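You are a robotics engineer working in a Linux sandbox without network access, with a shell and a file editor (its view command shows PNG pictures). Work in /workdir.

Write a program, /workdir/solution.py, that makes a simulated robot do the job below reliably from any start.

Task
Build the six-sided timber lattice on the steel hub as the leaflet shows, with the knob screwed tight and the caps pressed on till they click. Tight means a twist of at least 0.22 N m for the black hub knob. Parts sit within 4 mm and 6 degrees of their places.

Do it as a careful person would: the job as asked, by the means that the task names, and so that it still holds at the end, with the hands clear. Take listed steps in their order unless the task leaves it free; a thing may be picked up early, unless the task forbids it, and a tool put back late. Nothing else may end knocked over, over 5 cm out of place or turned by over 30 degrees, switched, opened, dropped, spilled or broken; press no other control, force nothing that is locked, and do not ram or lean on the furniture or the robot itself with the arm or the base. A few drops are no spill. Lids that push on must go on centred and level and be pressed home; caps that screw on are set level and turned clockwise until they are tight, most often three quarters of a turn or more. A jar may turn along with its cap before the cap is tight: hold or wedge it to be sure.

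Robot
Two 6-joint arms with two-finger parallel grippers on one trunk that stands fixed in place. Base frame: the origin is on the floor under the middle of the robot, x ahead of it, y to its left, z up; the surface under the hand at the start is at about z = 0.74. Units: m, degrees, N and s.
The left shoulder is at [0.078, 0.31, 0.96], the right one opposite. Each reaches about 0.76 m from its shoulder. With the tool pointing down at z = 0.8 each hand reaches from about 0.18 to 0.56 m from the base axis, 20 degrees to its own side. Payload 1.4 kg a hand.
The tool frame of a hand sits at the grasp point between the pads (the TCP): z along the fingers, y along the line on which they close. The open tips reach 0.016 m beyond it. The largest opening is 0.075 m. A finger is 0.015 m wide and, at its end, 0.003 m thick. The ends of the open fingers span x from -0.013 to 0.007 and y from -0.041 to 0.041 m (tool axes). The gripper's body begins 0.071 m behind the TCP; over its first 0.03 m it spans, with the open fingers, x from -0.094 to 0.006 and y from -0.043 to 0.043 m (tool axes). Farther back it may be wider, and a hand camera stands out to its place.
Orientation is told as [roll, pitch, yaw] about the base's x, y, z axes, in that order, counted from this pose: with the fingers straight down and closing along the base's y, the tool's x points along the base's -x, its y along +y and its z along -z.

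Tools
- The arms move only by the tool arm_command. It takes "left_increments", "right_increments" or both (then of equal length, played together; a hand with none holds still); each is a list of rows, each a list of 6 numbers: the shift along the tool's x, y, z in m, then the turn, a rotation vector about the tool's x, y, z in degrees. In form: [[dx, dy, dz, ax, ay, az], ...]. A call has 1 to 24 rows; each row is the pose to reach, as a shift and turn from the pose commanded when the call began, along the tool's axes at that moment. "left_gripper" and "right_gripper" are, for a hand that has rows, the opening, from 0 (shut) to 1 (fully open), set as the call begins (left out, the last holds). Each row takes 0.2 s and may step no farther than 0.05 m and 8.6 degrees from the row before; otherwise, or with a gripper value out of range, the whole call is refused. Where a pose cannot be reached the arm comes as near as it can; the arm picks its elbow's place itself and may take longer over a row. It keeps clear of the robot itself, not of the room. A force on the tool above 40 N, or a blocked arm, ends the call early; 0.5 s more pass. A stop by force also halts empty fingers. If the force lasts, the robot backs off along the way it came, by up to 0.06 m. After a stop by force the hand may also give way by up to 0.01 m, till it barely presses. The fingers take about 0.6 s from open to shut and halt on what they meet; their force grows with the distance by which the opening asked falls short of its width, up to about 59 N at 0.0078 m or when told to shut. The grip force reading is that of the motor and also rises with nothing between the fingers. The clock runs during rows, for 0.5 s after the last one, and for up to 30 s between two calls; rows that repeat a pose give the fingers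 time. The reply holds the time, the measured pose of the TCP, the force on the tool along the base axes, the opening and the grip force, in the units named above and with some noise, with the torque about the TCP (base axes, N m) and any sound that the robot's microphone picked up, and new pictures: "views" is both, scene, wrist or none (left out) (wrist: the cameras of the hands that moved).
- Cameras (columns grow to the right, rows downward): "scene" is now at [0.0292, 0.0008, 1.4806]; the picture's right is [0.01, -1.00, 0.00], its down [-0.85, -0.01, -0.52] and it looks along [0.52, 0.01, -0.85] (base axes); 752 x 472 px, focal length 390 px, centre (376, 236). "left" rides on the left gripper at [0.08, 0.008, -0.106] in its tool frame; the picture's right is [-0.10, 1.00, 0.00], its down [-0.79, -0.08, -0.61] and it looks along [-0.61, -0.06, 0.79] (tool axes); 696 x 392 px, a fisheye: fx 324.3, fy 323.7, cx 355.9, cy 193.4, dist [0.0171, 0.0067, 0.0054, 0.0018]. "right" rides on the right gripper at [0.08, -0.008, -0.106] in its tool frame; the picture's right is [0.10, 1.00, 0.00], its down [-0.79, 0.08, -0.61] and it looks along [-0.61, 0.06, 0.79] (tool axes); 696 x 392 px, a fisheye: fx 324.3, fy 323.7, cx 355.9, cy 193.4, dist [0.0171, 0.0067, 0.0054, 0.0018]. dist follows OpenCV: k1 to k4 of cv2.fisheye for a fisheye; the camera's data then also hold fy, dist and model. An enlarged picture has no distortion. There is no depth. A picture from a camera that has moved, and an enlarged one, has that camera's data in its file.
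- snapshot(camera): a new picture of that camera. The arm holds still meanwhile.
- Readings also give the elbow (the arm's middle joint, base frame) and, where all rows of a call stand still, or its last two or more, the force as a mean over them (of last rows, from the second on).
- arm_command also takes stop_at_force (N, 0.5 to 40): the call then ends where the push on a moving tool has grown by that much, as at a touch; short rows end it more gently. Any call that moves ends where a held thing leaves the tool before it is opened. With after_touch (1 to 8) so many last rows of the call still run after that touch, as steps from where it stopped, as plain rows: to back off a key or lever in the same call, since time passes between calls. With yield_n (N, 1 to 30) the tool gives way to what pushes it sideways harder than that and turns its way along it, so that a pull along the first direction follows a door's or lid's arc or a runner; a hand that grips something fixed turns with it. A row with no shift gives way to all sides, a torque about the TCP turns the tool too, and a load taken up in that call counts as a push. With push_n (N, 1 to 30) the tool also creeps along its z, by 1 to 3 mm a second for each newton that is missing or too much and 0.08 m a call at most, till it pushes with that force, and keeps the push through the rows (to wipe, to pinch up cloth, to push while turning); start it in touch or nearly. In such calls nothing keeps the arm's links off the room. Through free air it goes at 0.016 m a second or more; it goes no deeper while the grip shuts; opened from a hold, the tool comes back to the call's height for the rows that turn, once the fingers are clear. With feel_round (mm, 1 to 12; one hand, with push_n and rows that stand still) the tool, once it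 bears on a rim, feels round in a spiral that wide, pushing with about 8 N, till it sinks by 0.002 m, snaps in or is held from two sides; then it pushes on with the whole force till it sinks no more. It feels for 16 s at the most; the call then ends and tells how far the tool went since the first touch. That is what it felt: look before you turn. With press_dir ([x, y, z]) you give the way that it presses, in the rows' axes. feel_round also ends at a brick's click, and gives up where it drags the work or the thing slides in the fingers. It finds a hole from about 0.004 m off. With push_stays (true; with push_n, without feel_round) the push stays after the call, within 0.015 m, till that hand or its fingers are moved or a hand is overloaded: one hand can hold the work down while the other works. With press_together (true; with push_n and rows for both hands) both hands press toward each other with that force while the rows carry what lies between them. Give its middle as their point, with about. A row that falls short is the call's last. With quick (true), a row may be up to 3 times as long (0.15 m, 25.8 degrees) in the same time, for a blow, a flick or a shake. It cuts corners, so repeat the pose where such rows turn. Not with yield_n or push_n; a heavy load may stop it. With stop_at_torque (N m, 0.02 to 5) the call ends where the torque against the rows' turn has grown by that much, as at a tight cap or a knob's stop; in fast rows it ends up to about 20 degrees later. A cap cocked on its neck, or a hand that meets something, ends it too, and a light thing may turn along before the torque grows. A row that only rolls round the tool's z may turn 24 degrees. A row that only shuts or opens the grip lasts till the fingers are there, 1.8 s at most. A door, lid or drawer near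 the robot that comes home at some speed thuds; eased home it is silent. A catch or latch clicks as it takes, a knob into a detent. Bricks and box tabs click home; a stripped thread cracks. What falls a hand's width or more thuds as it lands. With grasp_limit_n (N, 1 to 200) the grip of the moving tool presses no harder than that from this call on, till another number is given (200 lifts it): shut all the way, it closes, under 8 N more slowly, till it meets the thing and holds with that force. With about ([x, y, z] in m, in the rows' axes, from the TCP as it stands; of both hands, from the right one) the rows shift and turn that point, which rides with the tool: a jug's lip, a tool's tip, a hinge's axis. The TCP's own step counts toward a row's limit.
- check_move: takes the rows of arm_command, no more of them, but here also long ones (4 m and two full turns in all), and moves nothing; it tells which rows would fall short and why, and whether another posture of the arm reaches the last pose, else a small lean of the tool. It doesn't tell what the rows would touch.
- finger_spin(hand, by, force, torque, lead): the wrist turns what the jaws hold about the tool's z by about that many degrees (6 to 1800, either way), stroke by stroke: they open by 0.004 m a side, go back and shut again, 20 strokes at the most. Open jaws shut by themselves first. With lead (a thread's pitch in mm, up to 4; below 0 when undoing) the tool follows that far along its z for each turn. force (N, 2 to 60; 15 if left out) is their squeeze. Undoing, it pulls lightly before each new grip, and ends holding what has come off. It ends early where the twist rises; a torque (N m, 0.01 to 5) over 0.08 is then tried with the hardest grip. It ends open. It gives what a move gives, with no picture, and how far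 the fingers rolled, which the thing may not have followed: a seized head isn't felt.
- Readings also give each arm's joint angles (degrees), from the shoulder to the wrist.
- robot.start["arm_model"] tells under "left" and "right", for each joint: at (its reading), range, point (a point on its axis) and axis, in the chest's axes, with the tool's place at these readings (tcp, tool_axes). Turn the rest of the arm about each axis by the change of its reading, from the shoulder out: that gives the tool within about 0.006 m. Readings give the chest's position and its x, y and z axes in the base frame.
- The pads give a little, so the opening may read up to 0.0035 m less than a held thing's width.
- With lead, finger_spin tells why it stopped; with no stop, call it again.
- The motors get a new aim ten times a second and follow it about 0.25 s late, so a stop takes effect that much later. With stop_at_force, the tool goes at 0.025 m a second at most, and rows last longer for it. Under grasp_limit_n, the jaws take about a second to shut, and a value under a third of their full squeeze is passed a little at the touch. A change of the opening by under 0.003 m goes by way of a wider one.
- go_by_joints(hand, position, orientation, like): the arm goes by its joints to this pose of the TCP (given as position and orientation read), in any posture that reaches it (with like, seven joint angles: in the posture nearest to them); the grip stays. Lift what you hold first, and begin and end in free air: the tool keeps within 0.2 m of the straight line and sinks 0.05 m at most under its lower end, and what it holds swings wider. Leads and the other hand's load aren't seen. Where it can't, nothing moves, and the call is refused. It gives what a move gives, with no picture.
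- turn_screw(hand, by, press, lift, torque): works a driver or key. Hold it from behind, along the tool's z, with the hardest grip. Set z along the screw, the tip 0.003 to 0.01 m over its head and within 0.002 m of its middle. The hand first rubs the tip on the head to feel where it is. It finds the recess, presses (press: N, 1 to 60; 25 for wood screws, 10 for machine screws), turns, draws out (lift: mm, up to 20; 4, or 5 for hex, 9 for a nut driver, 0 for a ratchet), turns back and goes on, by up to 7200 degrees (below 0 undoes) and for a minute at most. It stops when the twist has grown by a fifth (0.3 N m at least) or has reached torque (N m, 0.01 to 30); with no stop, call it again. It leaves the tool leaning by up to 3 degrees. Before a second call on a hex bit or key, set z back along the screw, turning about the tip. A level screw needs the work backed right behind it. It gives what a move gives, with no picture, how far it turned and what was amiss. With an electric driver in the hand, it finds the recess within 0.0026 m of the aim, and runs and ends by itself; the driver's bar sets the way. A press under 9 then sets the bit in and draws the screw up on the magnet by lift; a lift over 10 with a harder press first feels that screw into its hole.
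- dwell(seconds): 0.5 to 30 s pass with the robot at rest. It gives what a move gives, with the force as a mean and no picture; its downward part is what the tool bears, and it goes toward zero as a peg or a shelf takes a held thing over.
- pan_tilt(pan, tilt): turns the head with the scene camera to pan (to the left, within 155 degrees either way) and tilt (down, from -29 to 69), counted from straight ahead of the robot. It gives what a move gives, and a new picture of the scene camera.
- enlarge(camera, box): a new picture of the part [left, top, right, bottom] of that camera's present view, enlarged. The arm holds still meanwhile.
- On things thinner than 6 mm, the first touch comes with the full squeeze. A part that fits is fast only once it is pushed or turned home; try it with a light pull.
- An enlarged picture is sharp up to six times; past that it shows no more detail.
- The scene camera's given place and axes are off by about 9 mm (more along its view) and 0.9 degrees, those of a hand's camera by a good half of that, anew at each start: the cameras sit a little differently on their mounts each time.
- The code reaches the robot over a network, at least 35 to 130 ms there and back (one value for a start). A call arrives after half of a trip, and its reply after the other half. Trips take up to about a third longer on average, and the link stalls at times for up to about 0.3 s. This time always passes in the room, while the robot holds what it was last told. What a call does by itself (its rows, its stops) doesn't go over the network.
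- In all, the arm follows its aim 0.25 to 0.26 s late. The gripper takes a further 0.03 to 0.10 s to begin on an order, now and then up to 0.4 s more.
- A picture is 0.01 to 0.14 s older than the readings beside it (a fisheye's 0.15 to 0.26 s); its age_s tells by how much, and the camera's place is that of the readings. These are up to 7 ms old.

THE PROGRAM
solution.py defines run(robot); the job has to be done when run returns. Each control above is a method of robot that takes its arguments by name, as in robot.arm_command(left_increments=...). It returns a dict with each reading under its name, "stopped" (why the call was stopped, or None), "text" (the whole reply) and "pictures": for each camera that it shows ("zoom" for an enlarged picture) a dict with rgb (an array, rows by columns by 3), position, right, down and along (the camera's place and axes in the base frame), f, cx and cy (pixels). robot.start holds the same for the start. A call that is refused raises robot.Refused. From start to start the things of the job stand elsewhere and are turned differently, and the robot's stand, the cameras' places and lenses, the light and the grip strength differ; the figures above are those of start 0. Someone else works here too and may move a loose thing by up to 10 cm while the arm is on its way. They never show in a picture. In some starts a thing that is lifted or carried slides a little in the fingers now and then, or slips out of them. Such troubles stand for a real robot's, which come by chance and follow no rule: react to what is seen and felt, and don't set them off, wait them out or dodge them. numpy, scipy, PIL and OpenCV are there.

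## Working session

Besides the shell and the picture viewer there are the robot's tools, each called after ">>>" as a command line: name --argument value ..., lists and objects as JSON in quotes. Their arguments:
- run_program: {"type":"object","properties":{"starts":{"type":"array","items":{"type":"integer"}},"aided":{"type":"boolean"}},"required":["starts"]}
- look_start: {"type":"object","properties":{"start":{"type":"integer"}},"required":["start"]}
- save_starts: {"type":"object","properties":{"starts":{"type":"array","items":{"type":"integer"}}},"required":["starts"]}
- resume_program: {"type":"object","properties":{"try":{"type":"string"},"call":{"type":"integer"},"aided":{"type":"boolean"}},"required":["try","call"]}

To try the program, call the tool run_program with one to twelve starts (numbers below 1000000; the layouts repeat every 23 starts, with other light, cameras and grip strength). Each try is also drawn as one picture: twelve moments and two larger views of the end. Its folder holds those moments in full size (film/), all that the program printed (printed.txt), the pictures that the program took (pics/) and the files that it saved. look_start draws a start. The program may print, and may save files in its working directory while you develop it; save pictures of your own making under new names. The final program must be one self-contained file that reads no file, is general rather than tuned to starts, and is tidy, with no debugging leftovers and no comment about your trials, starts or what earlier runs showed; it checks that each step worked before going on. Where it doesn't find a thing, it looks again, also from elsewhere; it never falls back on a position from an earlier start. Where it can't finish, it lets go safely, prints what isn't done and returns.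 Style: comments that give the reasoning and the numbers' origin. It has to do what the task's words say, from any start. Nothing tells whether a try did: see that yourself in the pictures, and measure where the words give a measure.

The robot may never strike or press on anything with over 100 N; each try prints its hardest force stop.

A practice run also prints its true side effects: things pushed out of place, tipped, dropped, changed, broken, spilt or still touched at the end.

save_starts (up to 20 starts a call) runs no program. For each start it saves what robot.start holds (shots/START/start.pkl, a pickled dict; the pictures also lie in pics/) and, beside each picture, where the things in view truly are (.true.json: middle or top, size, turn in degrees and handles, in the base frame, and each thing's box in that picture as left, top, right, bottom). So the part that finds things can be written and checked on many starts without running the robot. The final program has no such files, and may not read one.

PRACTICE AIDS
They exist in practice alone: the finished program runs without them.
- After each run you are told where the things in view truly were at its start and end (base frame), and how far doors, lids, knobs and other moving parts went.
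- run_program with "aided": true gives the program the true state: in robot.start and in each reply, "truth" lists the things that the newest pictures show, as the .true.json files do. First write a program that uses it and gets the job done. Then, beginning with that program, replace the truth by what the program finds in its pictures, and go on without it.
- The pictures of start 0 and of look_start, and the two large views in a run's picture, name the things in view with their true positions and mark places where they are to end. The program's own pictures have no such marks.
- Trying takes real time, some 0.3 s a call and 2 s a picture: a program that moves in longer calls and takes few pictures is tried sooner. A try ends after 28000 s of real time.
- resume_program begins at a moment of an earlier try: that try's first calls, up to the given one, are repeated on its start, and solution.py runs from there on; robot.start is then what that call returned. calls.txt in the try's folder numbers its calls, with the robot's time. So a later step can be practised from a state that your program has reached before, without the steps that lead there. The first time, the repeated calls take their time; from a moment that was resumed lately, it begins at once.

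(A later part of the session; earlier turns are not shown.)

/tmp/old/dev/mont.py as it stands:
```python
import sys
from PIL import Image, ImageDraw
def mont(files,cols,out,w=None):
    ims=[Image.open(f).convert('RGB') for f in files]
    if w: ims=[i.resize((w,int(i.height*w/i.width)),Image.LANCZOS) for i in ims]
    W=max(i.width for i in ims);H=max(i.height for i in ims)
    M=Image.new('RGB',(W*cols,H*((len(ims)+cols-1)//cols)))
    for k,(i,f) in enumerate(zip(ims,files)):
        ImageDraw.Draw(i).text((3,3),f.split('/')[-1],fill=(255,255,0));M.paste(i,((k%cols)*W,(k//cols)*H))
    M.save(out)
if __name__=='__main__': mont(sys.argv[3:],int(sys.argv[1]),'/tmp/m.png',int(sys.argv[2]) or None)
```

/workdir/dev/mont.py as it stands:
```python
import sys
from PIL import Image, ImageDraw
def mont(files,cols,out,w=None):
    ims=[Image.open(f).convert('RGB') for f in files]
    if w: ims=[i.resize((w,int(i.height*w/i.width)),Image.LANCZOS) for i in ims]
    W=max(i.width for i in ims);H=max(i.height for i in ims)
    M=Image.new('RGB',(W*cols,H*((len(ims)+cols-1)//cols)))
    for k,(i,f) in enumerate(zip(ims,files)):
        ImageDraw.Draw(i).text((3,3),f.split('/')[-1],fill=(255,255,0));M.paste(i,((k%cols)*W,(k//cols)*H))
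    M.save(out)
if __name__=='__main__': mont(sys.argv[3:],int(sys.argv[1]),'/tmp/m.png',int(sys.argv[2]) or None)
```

View /tmp/m.png

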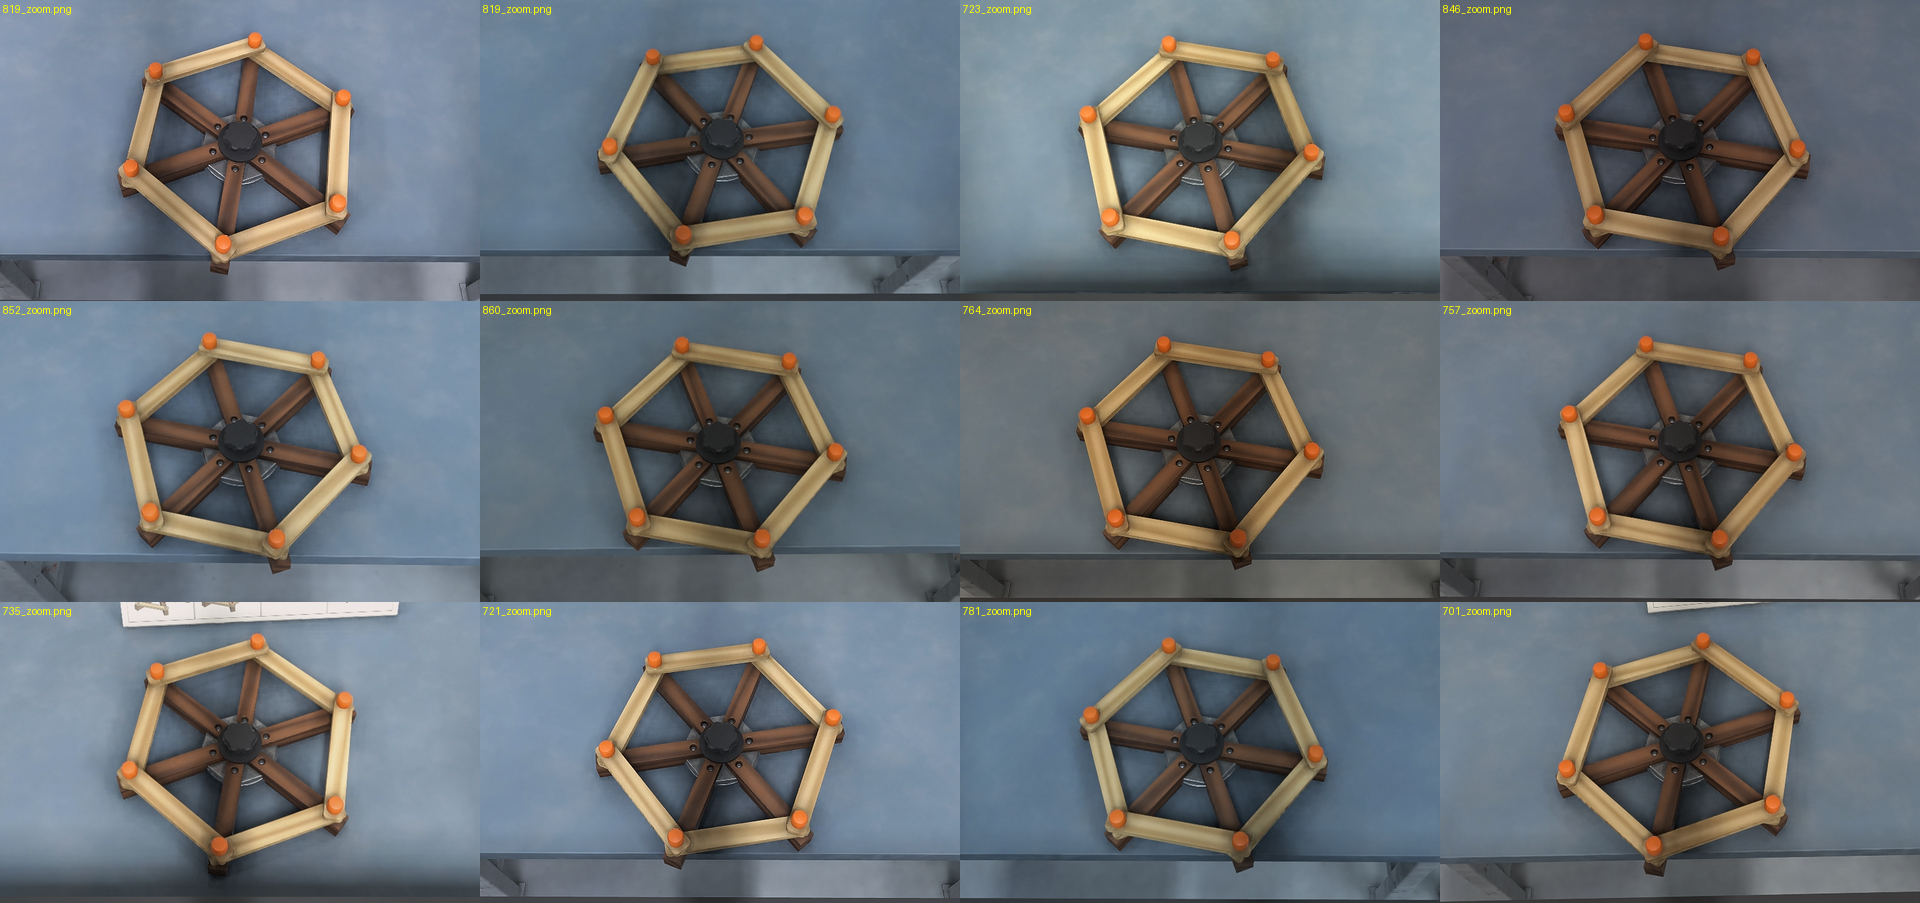

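```bash
cd /workdir; P=runs/045_start89/pics; python3 dev/mont.py 5 384 $P/{297_right,304_right,309_left,310_left,322_left,331_left,341_left,350_left,360_left,369_left,377_left,386_left,394_left,426_left,457_left,472_left,476_scene,477_zoom,262_left,265_left,268_left,274_left,139_left,150_left,158_zoom}.png; grep -v -E "arm_command|enlarge" runs/045_start89/calls.txt | tr '\n' ';'; grep -n "Setback" solution.py | head -80
```

```text
4 11.9 s pan_tilt;126 289.3 s pan_tilt;236 536.9 s pan_tilt;424 911.8 s pan_tilt;487 1047.8 s pan_tilt;567 1231.6 s pan_tilt;637 1368.8 s pan_tilt;719 1554.6 s pan_tilt;1991:class Setback(Exception):
1995:class Unreachable(Setback):
2049:                    raise Setback(f"the {self.name} arm was stopped: {reply['stopped']}")
2169:            raise Setback(f"{name} was refused: {refusal}") from refusal
2260:            raise Setback("the lattice isn't seen")
2414:                raise Setback(f"a {part.kind.name} isn't where it was")
2418:            raise Setback(f"there is no room beside a {part.kind.name}")
2421:            raise Setback(f"the fingers don't get down beside a {part.kind.name}")
2434:            raise Setback(f"the fingers have missed a {part.kind.name}")
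2517:            raise Setback(f"the lath doesn't get behind the {part.kind.name}")
2574:            raise Setback(f"the {part.kind.name} isn't seen in the fingers")
2576:            raise Setback("the lattice isn't where it was")
2579:            raise Setback(f"the {part.kind.name} can't be mounted as it lies in the fingers")
2586:            raise Setback(f"the {part.kind.name} can't be brought over its place")
2613:        raise Setback(f"a {kind.name} doesn't go onto its pin")
2640:            raise Setback(f"a {part.kind.name} doesn't sit on its pin")
2687:                raise Setback("the hub turns along before the knob is tight")
2726:        raise Setback("the knob doesn't get tight")
2765:            raise Setback("the hub isn't found")
2777:            raise Setback(f"no part for step {self.due()} can be taken")
2813:        with contextlib.suppress(Setback):
2831:            except Setback as setback:
2832:                print(f"Setback: {setback}.")
2841:            with contextlib.suppress(Setback):
```

View /tmp/m.png

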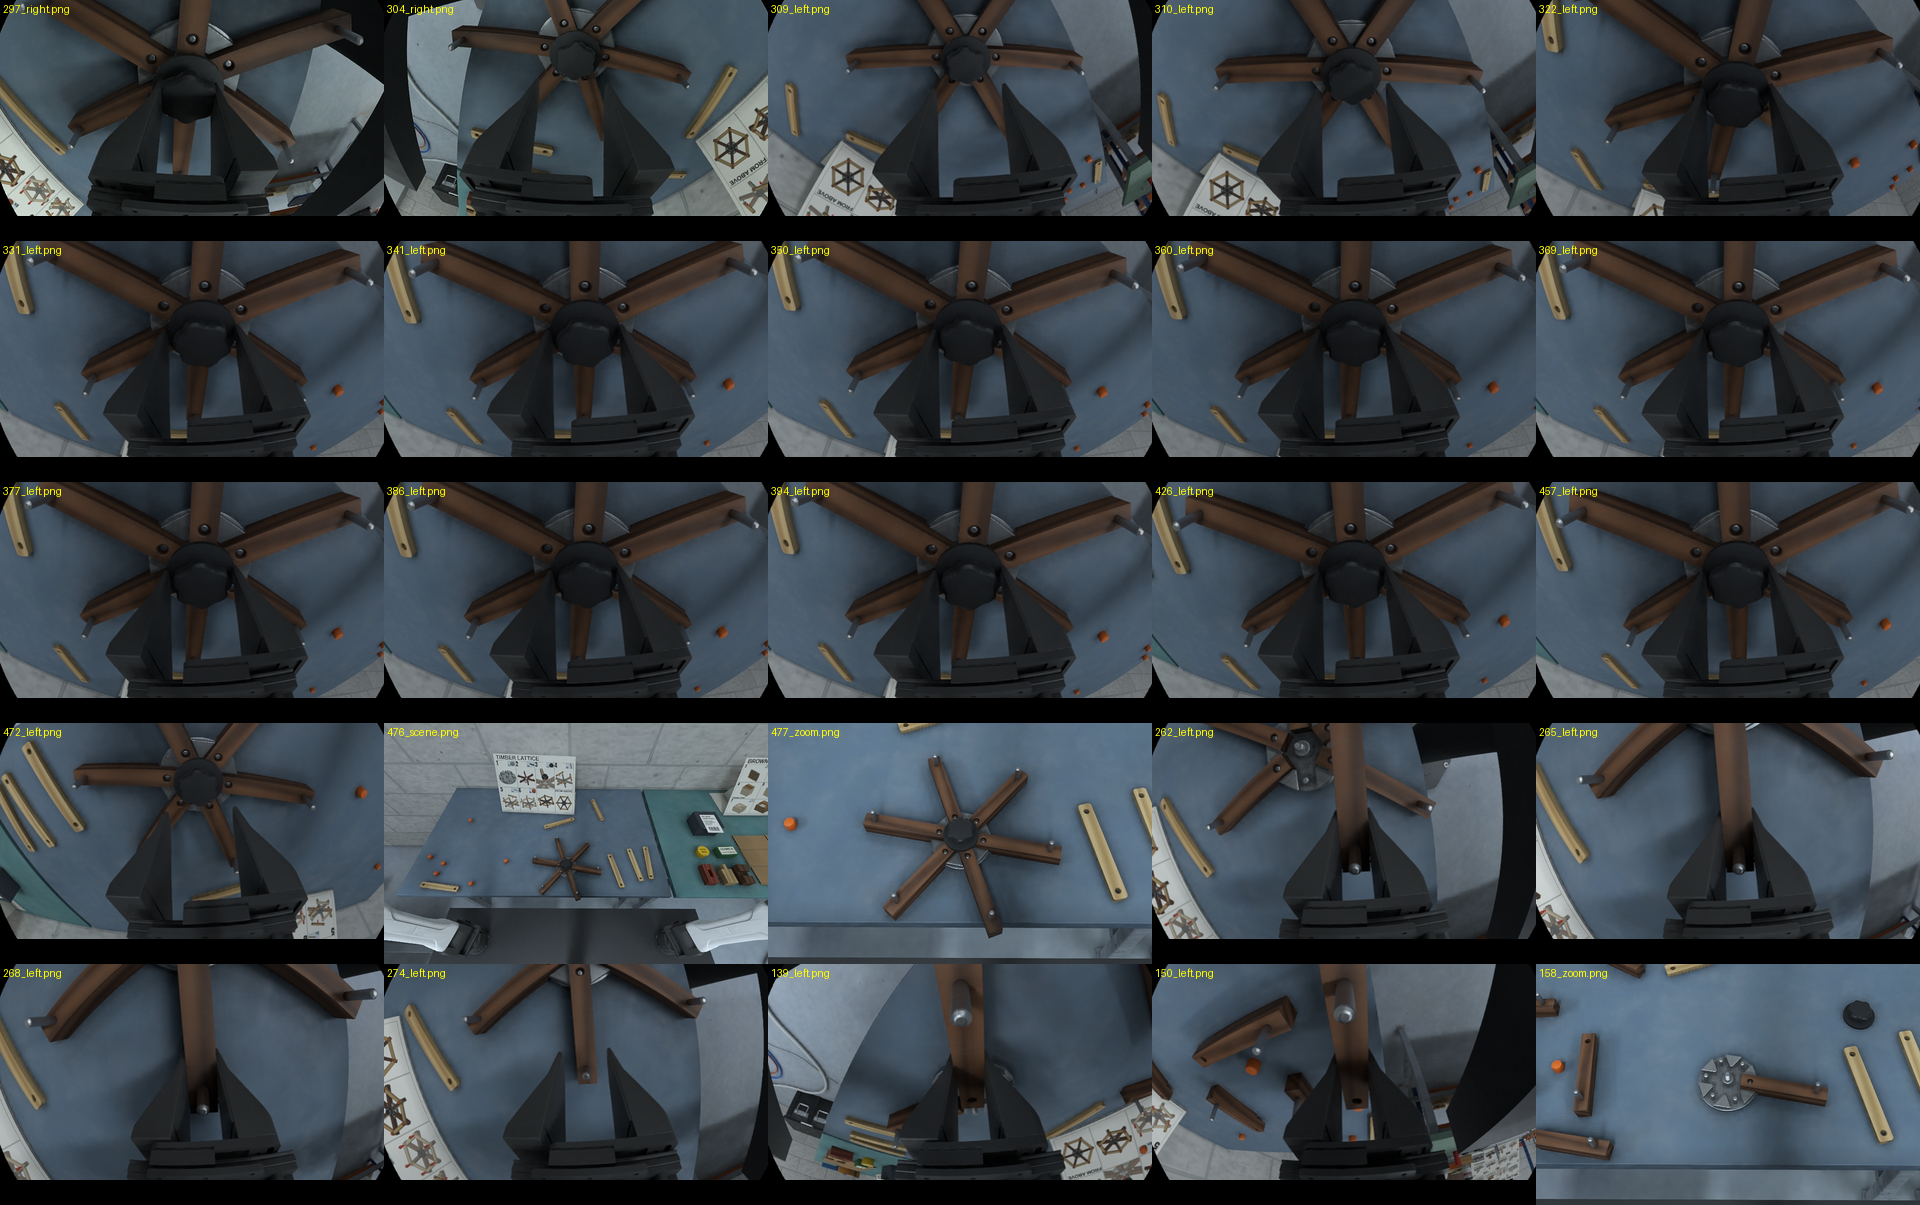

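```bash
cd /workdir; P=runs/045_start89/pics; python3 dev/mont.py 3 640 $P/{126_left,129_left,130_left,137_left,139_left,150_left,157_scene,158_zoom,160_left}.png; sed -n 100,128p runs/045_start89/calls.txt | tr '\n' ';'; sed -n 2000,2175p solution.py
```

```text
100 218.1 s arm_command;101 224.6 s arm_command;102 226.2 s arm_command;103 228.7 s arm_command;104 231.2 s arm_command;105 232.6 s arm_command;106 234.1 s arm_command;107 235.5 s arm_command;108 241.2 s arm_command;109 243.1 s arm_command;110 248.2 s arm_command;111 250.1 s arm_command;112 251.5 s arm_command;113 253.3 s arm_command;114 254.8 s arm_command;115 259.6 s arm_command;116 262.9 s arm_command;117 264.0 s arm_command;118 266.3 s arm_command;119 271.9 s arm_command;120 275.8 s arm_command;121 278.8 s arm_command;122 279.9 s arm_command;123 281.1 s arm_command;124 282.6 s arm_command;125 288.1 s arm_command;126 289.3 s pan_tilt;127 289.5 s enlarge;128 296.1 s arm_command;    """The poses after a on the straight way to b, at most step (m) apart, or a like turn."""
    way = step_of(inverse(a) @ b)
    count = int(np.ceil(max(norm(way[:3]), 0.25 * norm(way[3:]), 1e-9) / step))
    return [between(a, b, (k + 1) / count) for k in range(count)]


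class Arm(Hand):
    """A soft joint only moves once its command is ahead of it by what its friction takes. So
    each joint's command leads by that much while it moves, and by the bend that a load causes."""

    SLACK = np.array([0.22, 0.38, 0.3, 0.33, 0.4, 0.35]) * DEG
    STIFFNESS = np.array([80, 80, 80, 10, 10, 10])   # N m for each radian

    def __init__(self, call, belief, start, name):
        super().__init__(belief, start, name)
        self.call = call
        self.command = self.reading   # rows count from the pose last commanded, which isn't told
        self.held, self.calibrated = None, False

    def aim(self, reading, lead=0.0, push=0.0):
        """The command that holds the tool at a reading, pushing down with that force."""
        joints = self.linkage.angles(reading)
        jacobian = self.linkage.forward(joints)[1]
        # With its command more than some 13 cm ahead, the robot takes the arm for blocked.
        push = min(push, 0.125 / norm(jacobian[:3] @ (jacobian[2] / self.STIFFNESS)))
        lead = lead + jacobian[2] * (9.81 * self.load - push) / self.STIFFNESS
        return self.linkage.forward(self.linkage.within(joints + lead))[0]

    def play(self, commands, opening=None, **options):
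        """Send these commanded poses, in as many rows and calls as the robot's limits ask for."""
        poses = [self.command]
        for command in commands:
            way = step_of(inverse(poses[-1]) @ command)
            count = int(max(norm(way[:3]) / 0.047, norm(way[3:]) / (8 * DEG))) + 1
            poses += [between(poses[-1], command, (k + 1) / count) for k in range(count)]
        if opening is not None:
            options[self.name + "_gripper"] = float(np.clip(opening / FULL_OPENING, 0, 1))
        views = options.pop("views", "none")
        for first in range(1, len(poses), 24):
            chunk = poses[first:first + 24]
            rows = [(step_of(inverse(self.command) @ T) / spread(1000, 1)).tolist() for T in chunk]
            reply = self.call("arm_command", **{self.name + "_increments": rows}, **options,
                              views=views if first + 24 >= len(poses) else "none")
            self.command = chunk[-1]
            if reply["stopped"] or "out of reach" in reply["text"]:
                if "left the tool" in reply["text"]:   # what has slipped out bends the arm no more
                    self.load = 0.0
                self.command = self.aim(self.reading)
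                if reply["stopped"]:
                    raise Setback(f"the {self.name} arm was stopped: {reply['stopped']}")
                raise Unreachable(f"the {self.name} arm fell short")
        return reply

    def leading(self, readings, push=0.0):
        """The commands that take the tool through these readings."""
        at, sides, commands = self.linkage.angles(self.reading), np.zeros(6), []
        for reading, joints in zip(readings, self.linkage.solve(np.array(readings))[0]):
            if abs(joints - self.linkage.within(joints)).max() > 8 * DEG:
                raise Unreachable(f"a joint of the {self.name} arm is at its end")
            moving = abs(joints - at) > 0.04 * DEG
            sides, at = np.where(moving, np.sign(joints - at), sides), np.where(moving, joints, at)
            commands.append(self.aim(reading, sides * self.SLACK, push))
        return commands

    def follow(self, readings, wait=2, free=True, **options):
        """Go through these readings, wait there for so many rows, and ease off."""
        commands = self.leading(readings)
        reply = self.play(commands + commands[-1:] * wait + [self.aim(readings[-1])], **options)
        if free:   # then what the tool is off by is partly an error of the command as counted here
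            self.command = between(self.command, self.aim(self.reading), 0.4)
        return reply

    def go(self, *tools, step=12 * MM, **options):
        """Go straight through these true poses, all of them near."""
        readings = [self.reading]
        for tool in tools:
            readings += readings[-1:] + line(readings[-1], self.reading_for(tool), step)
        return self.follow(readings[2:], **options)

    def press(self, tool, force, stir=0.0, **options):
        """Bear down toward this pose with that force, stirring in a circle of that radius."""
        reading = self.reading_for(tool)
        commands = [self.aim(reading, push=force * part) for part in np.linspace(0, 1, 3 + int(force / 5))[1:]]
        for angle in np.arange(16) * 45 * DEG if stir else ():
            commands.append(shift(*apply(spin(angle), min(1, 0.4 + angle / 8) * stir * X)) @ self.aim(reading, push=force))
        return self.play(commands + [self.aim(reading, push=force)] * 2, **options)

    def relax(self, **options):
        """Stay where the tool is, without pushing."""
        return self.play(line(self.command, self.aim(self.reading), 0.02) + [self.aim(self.reading)], **options)

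    def off(self, tool):
        """How far the tool is from a pose, with turns counted at 7 cm from it."""
        way = step_of(inverse(tool) @ self.pose)
        return np.hypot(norm(way[:3]), 0.07 * norm(way[3:]))

    def settle(self, tool, tolerance, tries):
        for _ in range(tries):
            if self.off(tool) > tolerance:
                self.go(tool, wait=1)
        return self.off(tool)

    def grip(self, opening, **options):
        return self.play([self.command] * 3, opening, **options)

    def raised(self, tool, height, inward=0.0):
        """The tool raised by that much, and drawn in as far as asked or as its reach demands."""
        toward = (self.linkage.base - tool[:3, 3]) * (1, 1, 0)
        steps = np.clip(norm(toward) - 0.3, 0, inward) + np.arange(40) * 5 * MM
        tools = shift(*np.outer(steps, unit(toward)).T) @ lifted(tool, height)
        room = self.reach(tools)[1] / DEG
        # A degree of room, up to 10, is worth a centimetre; the first three are a must.
        return tools[np.argmax(np.minimum(room, 10) + 10 * np.minimum(room, 3) - 100 * steps)]

    def swing(self, stations):
        """Readings on the way by the joints to the last of these, slowing down as near to each as the joints go."""
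        joints, readings = self.linkage.within(self.linkage.solve(np.array(stations))[0]), []
        for a, b, first, last in zip(stations, stations[1:], joints, joints[1:]):
            length = max(norm(b[:3, 3] - a[:3, 3]) / 0.028, abs(last - first).max() / (4.5 * DEG))
            if length > 0.02:
                count = int(length) + 2
                parts = 0.5 - 0.5 * np.cos(np.pi * np.arange(1, count + 1) / count)
                readings += [self.linkage.forward(first + part * (last - first))[0] for part in parts]
        return readings[:-1] + stations[-1:]

    def travel(self, tool, room, opening=None, **options):
        """Go to a pose in free air by the lowest way that keeps 2 cm from everything."""
        start, best = self.pose, (np.inf, None, 0)
        width = max(self.opening, opening or 0)
        for lift, inward in sorted(itertools.product((-1, 0, 0.03, 0.06, 0.1, 0.16), (0, 0.1, 0.2)), key=sum):
            top = min(max(start[2, 3], tool[2, 3]) + lift, 1.02)   # no higher can the hand point down
            corners = [self.raised(end, max(top - end[2, 3], 0), inward) for end in (start, tool)]
            readings = self.swing([self.reading, *map(self.reading_for, corners + [tool])])
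            tools = np.array([start] + [self.model(self.linkage.angles(T), T, self.belief.x)[0] for T in readings])
            gaps = room.gaps(self, tools, width)
            # Near the ends, no more room can be asked for than they have themselves.
            wanted = np.min([gaps[end] + 0.25 * norm(tools[:, :3, 3] - tools[end, :3, 3]) for end in (0, -1)], 0)
            lack = (np.minimum(wanted, 20 * MM) - gaps).max()
            if lack < best[0]:
                best = lack, readings, gaps.min() - min(gaps[0], 0)
            if lack < 2 * MM:
                break
        if best[2] < -1 * MM:
            raise Unreachable(f"the {self.name} hand has no clear way")
        return self.follow(best[1], opening=opening, **options)

# ----------------------------------------------------------------------------
# Keeping track of the parts
# ----------------------------------------------------------------------------

class Workshop:
    """The robot and the parts, and the ways to look at them."""

    def __init__(self, robot):
        self.robot, self.belief = robot, Belief()
        self.head = Camera("scene", self.belief, np.eye(4), None, spread(np.array([7, 7, 11]), 0.7))
        self.plate = Frame(self.belief, np.eye(4))
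        self.parts = [Part(self.belief, kind) for kind in KINDS for _ in range(kind.count)]
        self.hub, self.seats = self.parts[0], make_seats()
        self.arms = [Arm(self.call, self.belief, robot.start, name) for name in ("left", "right")]
        self.bench = None
        self.sight = None   # the newest picture of a hand's camera
        self.clicks = 0     # the caps heard to snap on, less those heard to pop off
        self.tight = False  # whether the knob is

    def call(self, name, **arguments):
        try:
            reply = getattr(self.robot, name)(**arguments)
        except self.robot.Refused as refusal:
            raise Setback(f"{name} was refused: {refusal}") from refusal
        if "left_position" in reply:
            for arm in self.arms:
                arm.read(reply)
        for text in reply["text"].splitlines():
            if text.startswith("heard"):
                self.clicks += text.count("snap") - text.count("pop")
```

View /tmp/m.png

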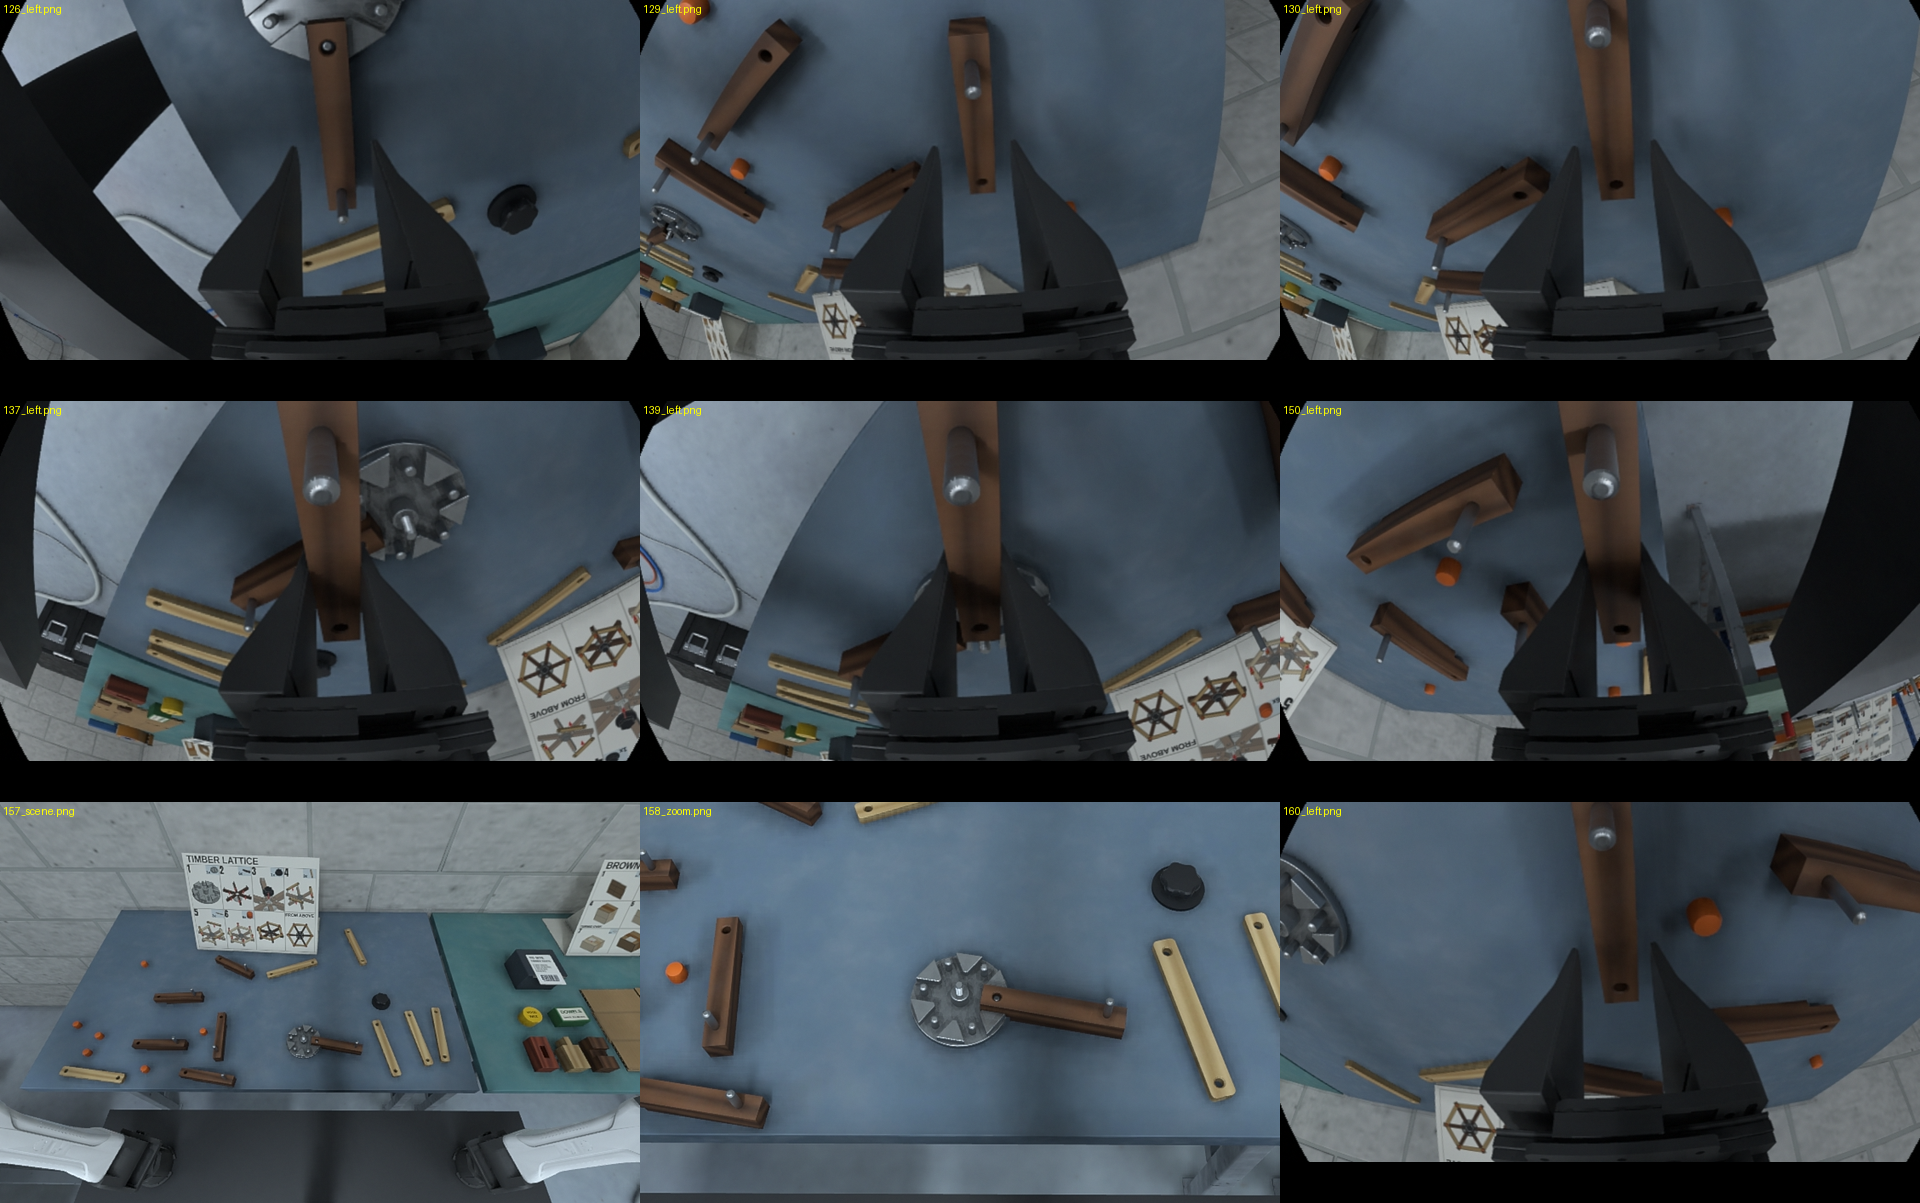

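```bash
cd /workdir; sed -n 2540,2660p solution.py; sed -n 2755,2867p solution.py; cat runs/045_start89/pics/139_left.json
```

```text
        if seat.kind in (SPOKE, KNOB):
            return [self.hub]
        spokes = [other.part for other in self.seats if other.kind is SPOKE]
        return [spokes[(seat.number + k) % 6] for k in range(1 + (seat.kind is LATH))]

    def seat_pose(self, move):
        """Where the part has to go. Laths and caps follow the pins as these truly stand."""
        seat = move.seat
        place = self.hub.pose @ seat.local
        if seat.kind in (LATH, CAP):
            pins = np.array([apply(spoke.pose, (SPOKE_PIN, 0, PIN_TOP)) for spoke in self.bearers(seat)])
            x, y, _ = pins[-1] - pins[0]
            place = flat(*pins.mean(0)[:2], np.arctan2(y, x) if seat.kind is LATH else heading(place), place[2, 3])
        if seat.kind is SPOKE:   # as the knob comes tight, its flange swings the spokes by 1 to 2 degrees
            place = place @ shift(SPOKE_HOLE) @ spin(-0.9 * DEG) @ shift(-SPOKE_HOLE)
        return place @ move.turn

    def holes(self, move):
        """Where the part's holes are, counted from where they belong."""
        holes = HOLES[move.part.kind]
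        return apply(inverse(self.seat_pose(move)) @ move.part.pose, holes) - holes

    def sits(self, move, slack=0.0):
        """Whether the part is on its pins, as far down as it goes by itself."""
        off = self.holes(move)
        return norm(off[:, :2]).max() < 3.5 * MM and off[:, 2].max() < PROUD[move.part.kind] + move.seat.tolerance + slack

    def line_up(self, move):
        """Bring the held part to 3 mm above where it starts onto its pins; tell the tool's pose on the seat."""
        arm, part, seat = move.arm, move.part, move.seat
        above = shift(z=seat.travel + 3 * MM)
        view = self.viewpoint(arm, self.tool_for(arm, self.seat_pose(move)), 0.07, self.bearers(seat))
        good = self.see(arm, arm.travel(view, self.room(), wait=3, views="wrist"))
        if part not in good:
            raise Setback(f"the {part.kind.name} isn't seen in the fingers")
        if not any(other in good for other in self.lattice()):
            raise Setback("the lattice isn't where it was")
        tool = self.tool_for(arm, self.seat_pose(move))
        if not self.possible(arm, tool, arm.opening, [part]):
            raise Setback(f"the {part.kind.name} can't be mounted as it lies in the fingers")
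        arm.travel(shift(z=0.015) @ above @ tool, self.room(), wait=0)
        self.see(arm, arm.go(above @ tool, wait=3, views="wrist"))
        tool = self.tool_for(arm, self.seat_pose(move))
        arm.settle(above @ tool, 0.8 * MM, 3)
        arm.settle(above @ tool, 1.8 * MM, 4)
        if norm(self.holes(move)[:, :2]).max() > 2.5 * MM:
            raise Setback(f"the {part.kind.name} can't be brought over its place")
        return tool

    def clicked(self, move):
        return move.part.kind is CAP and self.clicks > move.clicks

    def slide_on(self, move):
        """Lower the held part down its pins as far as it goes, and press a cap on till it clicks."""
        arm, kind, rest = move.arm, move.part.kind, PROUD[move.part.kind]
        for again in (False, True, True):
            tool = shift(z=rest) @ self.line_up(move)
            arm.go(tool, step=4 * MM, wait=0, free=False)
            for force, stir in ((4, 0), (5, 6 * MM), (10, 6 * MM))[again:]:
                arm.press(tool, force, stir)
                if self.holes(move)[:, 2].max() < rest + 2 * MM:
                    break
            # The part may have given way in the fingers instead; only a picture tells.
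            self.see(arm, arm.relax(views="wrist"))
            down = self.sits(move)
            # A cap takes 4 to 10 N; from 25 N it slides in the fingers.
            for force in (7, 11, 15, 19) if down and kind is CAP else ():
                if not self.clicked(move):
                    arm.press(self.tool_for(arm, self.seat_pose(move)), force)
            arm.relax()   # a cap may pop off again as the arm eases
            if self.clicked(move) or down and kind is not CAP:
                return
            arm.go(shift(z=move.seat.travel + 0.01) @ tool, wait=0)
        raise Setback(f"a {kind.name} doesn't go onto its pin")

    def release(self, move):
        """Let the part go on its seat, and look whether it sits there."""
        arm, seat, tool = move.arm, move.seat, move.arm.pose
        part = self.let_go(arm, self.hub)
        self.hub.loosen(sliding(1, 1), level=True)
        for spoke in self.lattice() if seat.kind is not SPOKE else ():
            if spoke.kind is SPOKE:
                spoke.loosen(sliding(0, 0.5), about=SPOKE_HOLE * X)
        place = inverse(self.hub.pose) @ self.seat_pose(move)
        if seat.kind is KNOB:
            place = flat(0, 0, heading(part.local), part.local[2, 3])
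        part.put(place, self.hub, spread(np.array([1.5, 1.5, 4]), 2))
        seat.part, part.seat = part, seat
        arm.go(shift(z=0.03) @ arm.pose, wait=0)
        for height in (0.07, 0.11):
            good = self.see(arm, arm.travel(self.viewpoint(arm, tool, height, [part]), self.room(), wait=3, views="wrist"))
            # A cap that has clicked is home, whatever the picture makes of its height.
            if part in good and (self.clicked(move) or seat.kind is not CAP and self.sits(move, 1 * MM)):
                if seat.kind is not KNOB:
                    part.assume(place, spread(np.array([10, 10, 0.3]), np.array([0.3, 0.3, 10])))
                return
        popped = seat.kind is CAP and not self.clicked(move)
        if part in good or seat.kind is KNOB or popped or self.sight.lacks(part):
            self.lose(part)
            part.known = part in good
            raise Setback(f"a {part.kind.name} doesn't sit on its pin")

    def mount(self, move):
        self.take(move)
        move.clicks = self.clicks
        self.slide_on(move)
        if move.part.kind is KNOB:   # a first stroke makes the thread take
            move.part.seat = move.seat
            self.turn_knob(move)
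        self.release(move)

    def stroke(self, move, yaw, height):
        """How far the hand can turn the knob clockwise from that place on the stud."""
        angles = np.arange(41) * 5 * DEG
        tools = self.hub.pose @ flat(0, 0, yaw - angles, height) @ move.grasp
        free = (move.arm.reach(tools)[1] > 8 * DEG) & (self.room().hand_gaps(move.arm, tools, 60 * MM, [move.part]) > 0)
        return angles[max(np.argmin(np.r_[free, False]) - 1, 0)]

    def turn_knob(self, move):
        """One stroke, leaning on the knob so that the hub can't turn along; tell whether it is tight."""
        arm, place = move.arm, inverse(self.hub.pose) @ move.part.pose
        return Planner(self.arms, self.bench, self.parts, self.seats, site)

    def look_round(self):
        puzzles = self.survey()
        for arm in self.arms:
            if not arm.calibrated:
                self.calibrate(arm)
                self.park(arm)
        self.search(puzzles)
        if not self.hub.known:
            raise Setback("the hub isn't found")
        if len(self.lattice()) == 1 and self.site is not None and norm(self.hub.pose[:2, 3] - self.site[:2, 3]) > 0.02:
            self.site = None
        self.surveyed = self.due()

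    def step(self, fetch):
        """Make the next move; without fetch, parts that are out of reach wait till they are due."""
        knob = next(seat.part for seat in self.seats if seat.kind is KNOB)
        self.move = move = self.knob_move(knob) if knob and not self.tight else self.planner().next_move(fetch)
        if move is None or move.action == "drag":   # then the lattice stays wherever it is afterwards
            self.site = None
        if move is None:
            raise Setback(f"no part for step {self.due()} can be taken")
        known = len(self.known())
        getattr(self, move.action)(move)
        self.founded |= move.part is self.hub
        if len(self.known()) < known or move.action == "drag":
            self.surveyed = None
        self.move = None

    def recover(self):
        """After a move that failed, get the hand empty and away from the parts."""
        move = self.move
        arm, part = move.arm, move.part
        part.snags.append((arm, move.grasp))
        move.setbacks += 1
        arm.relax(opening=0 if arm.held else None)
        if arm.held and arm.opening < 3 * MM:
            arm.held, arm.load = None, 0.0
            self.lose(part)
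        if not arm.held:
            arm.grip(max(arm.opening + PLAY, move.width + 2 * PLAY))
            with contextlib.suppress(Unreachable):   # if the hand can't rise here, parking it finds another way
                arm.go(arm.raised(arm.pose, np.clip(TABLE + 0.2 - arm.pose[2, 3], 0, 0.04)), wait=0)
        elif part.seat or move.seat and self.clicked(move):
            self.release(move)
        else:
            away = self.planner().put_away(move) if move.setbacks < 3 else None
            if away:
                arm.go(arm.raised(arm.pose, np.clip(TABLE + PIN_TOP + 0.01 - part.pose[2, 3], 0.01, 0.045)), wait=0)
                self.put(away)
            else:
                self.set_down(arm)
        self.move = None

    def set_down(self, arm):
        """Lower what the hand holds onto whatever lies below, and let it go."""
        lowest = apply(arm.held.pose, arm.held.kind.shape.points)[:, 2].min()
        with contextlib.suppress(Setback):
            arm.go(shift(z=TABLE - lowest) @ arm.pose, step=4 * MM, stop_at_force=8)
        self.lose(self.let_go(arm, None))
        arm.go(arm.raised(arm.pose, 0.04), wait=0)

    def build(self):
        """Go on till the lattice is whole, or till eight setbacks or 30 moves have brought no progress."""
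        progress = setbacks = moves = 0
        while setbacks < 8 and moves < 30:
            try:
                if self.move:
                    self.recover()
                if self.surveyed is None or self.surveyed != self.due():
                    self.look_round()
                if not self.due():
                    return
                moves += 1
                self.step(fetch=moves <= 15)
            except Setback as setback:
                print(f"Setback: {setback}.")
                self.surveyed = None
                setbacks += 1
            if len(self.lattice()) + self.tight > progress:
                progress, setbacks, moves = len(self.lattice()) + self.tight, 0, 0

    def leave(self):
        """Empty the hands and take them away, whatever has happened."""
        for _ in range(4):
            with contextlib.suppress(Setback):
                if self.move:
                    self.recover()
                for arm in self.arms:
                    self.park(arm)
                return

    def faults(self):
        """What isn't as the task asks."""
        faults = [] if self.tight else ["the knob isn't tight"]
        for seat in self.seats:
            if not seat.part:
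                faults.append(f"a {seat.kind.name} of step {seat.step} isn't mounted")
            elif norm(seat.part.local[:3, 3] - seat.local[:3, 3]) > 4 * MM:
                faults.append(f"a {seat.kind.name} seems to be over 4 mm off its place")
        if self.clicks < sum(part.kind is CAP for part in self.lattice()):
            faults.append("a cap was heard to pop off")
        return faults


def run(robot):
    job = Job(robot)
    try:
        job.build()
    finally:
        job.leave()
    print("Not done: " + "; ".join(job.faults()) + "." if job.faults() else "The lattice is built.")
{"position": [0.2352, 0.1515, 0.8697], "right": [0.7338, 0.6793, 0.0089], "down": [0.4036, -0.4466, 0.7985], "along": [0.5464, -0.5823, -0.6019], "f": 324.3, "cx": 355.9, "cy": 193.4, "fy": 323.7, "dist": [0.0171, 0.0067, 0.0054, 0.0018], "model": "fisheye", "age_s": 0.223}
```

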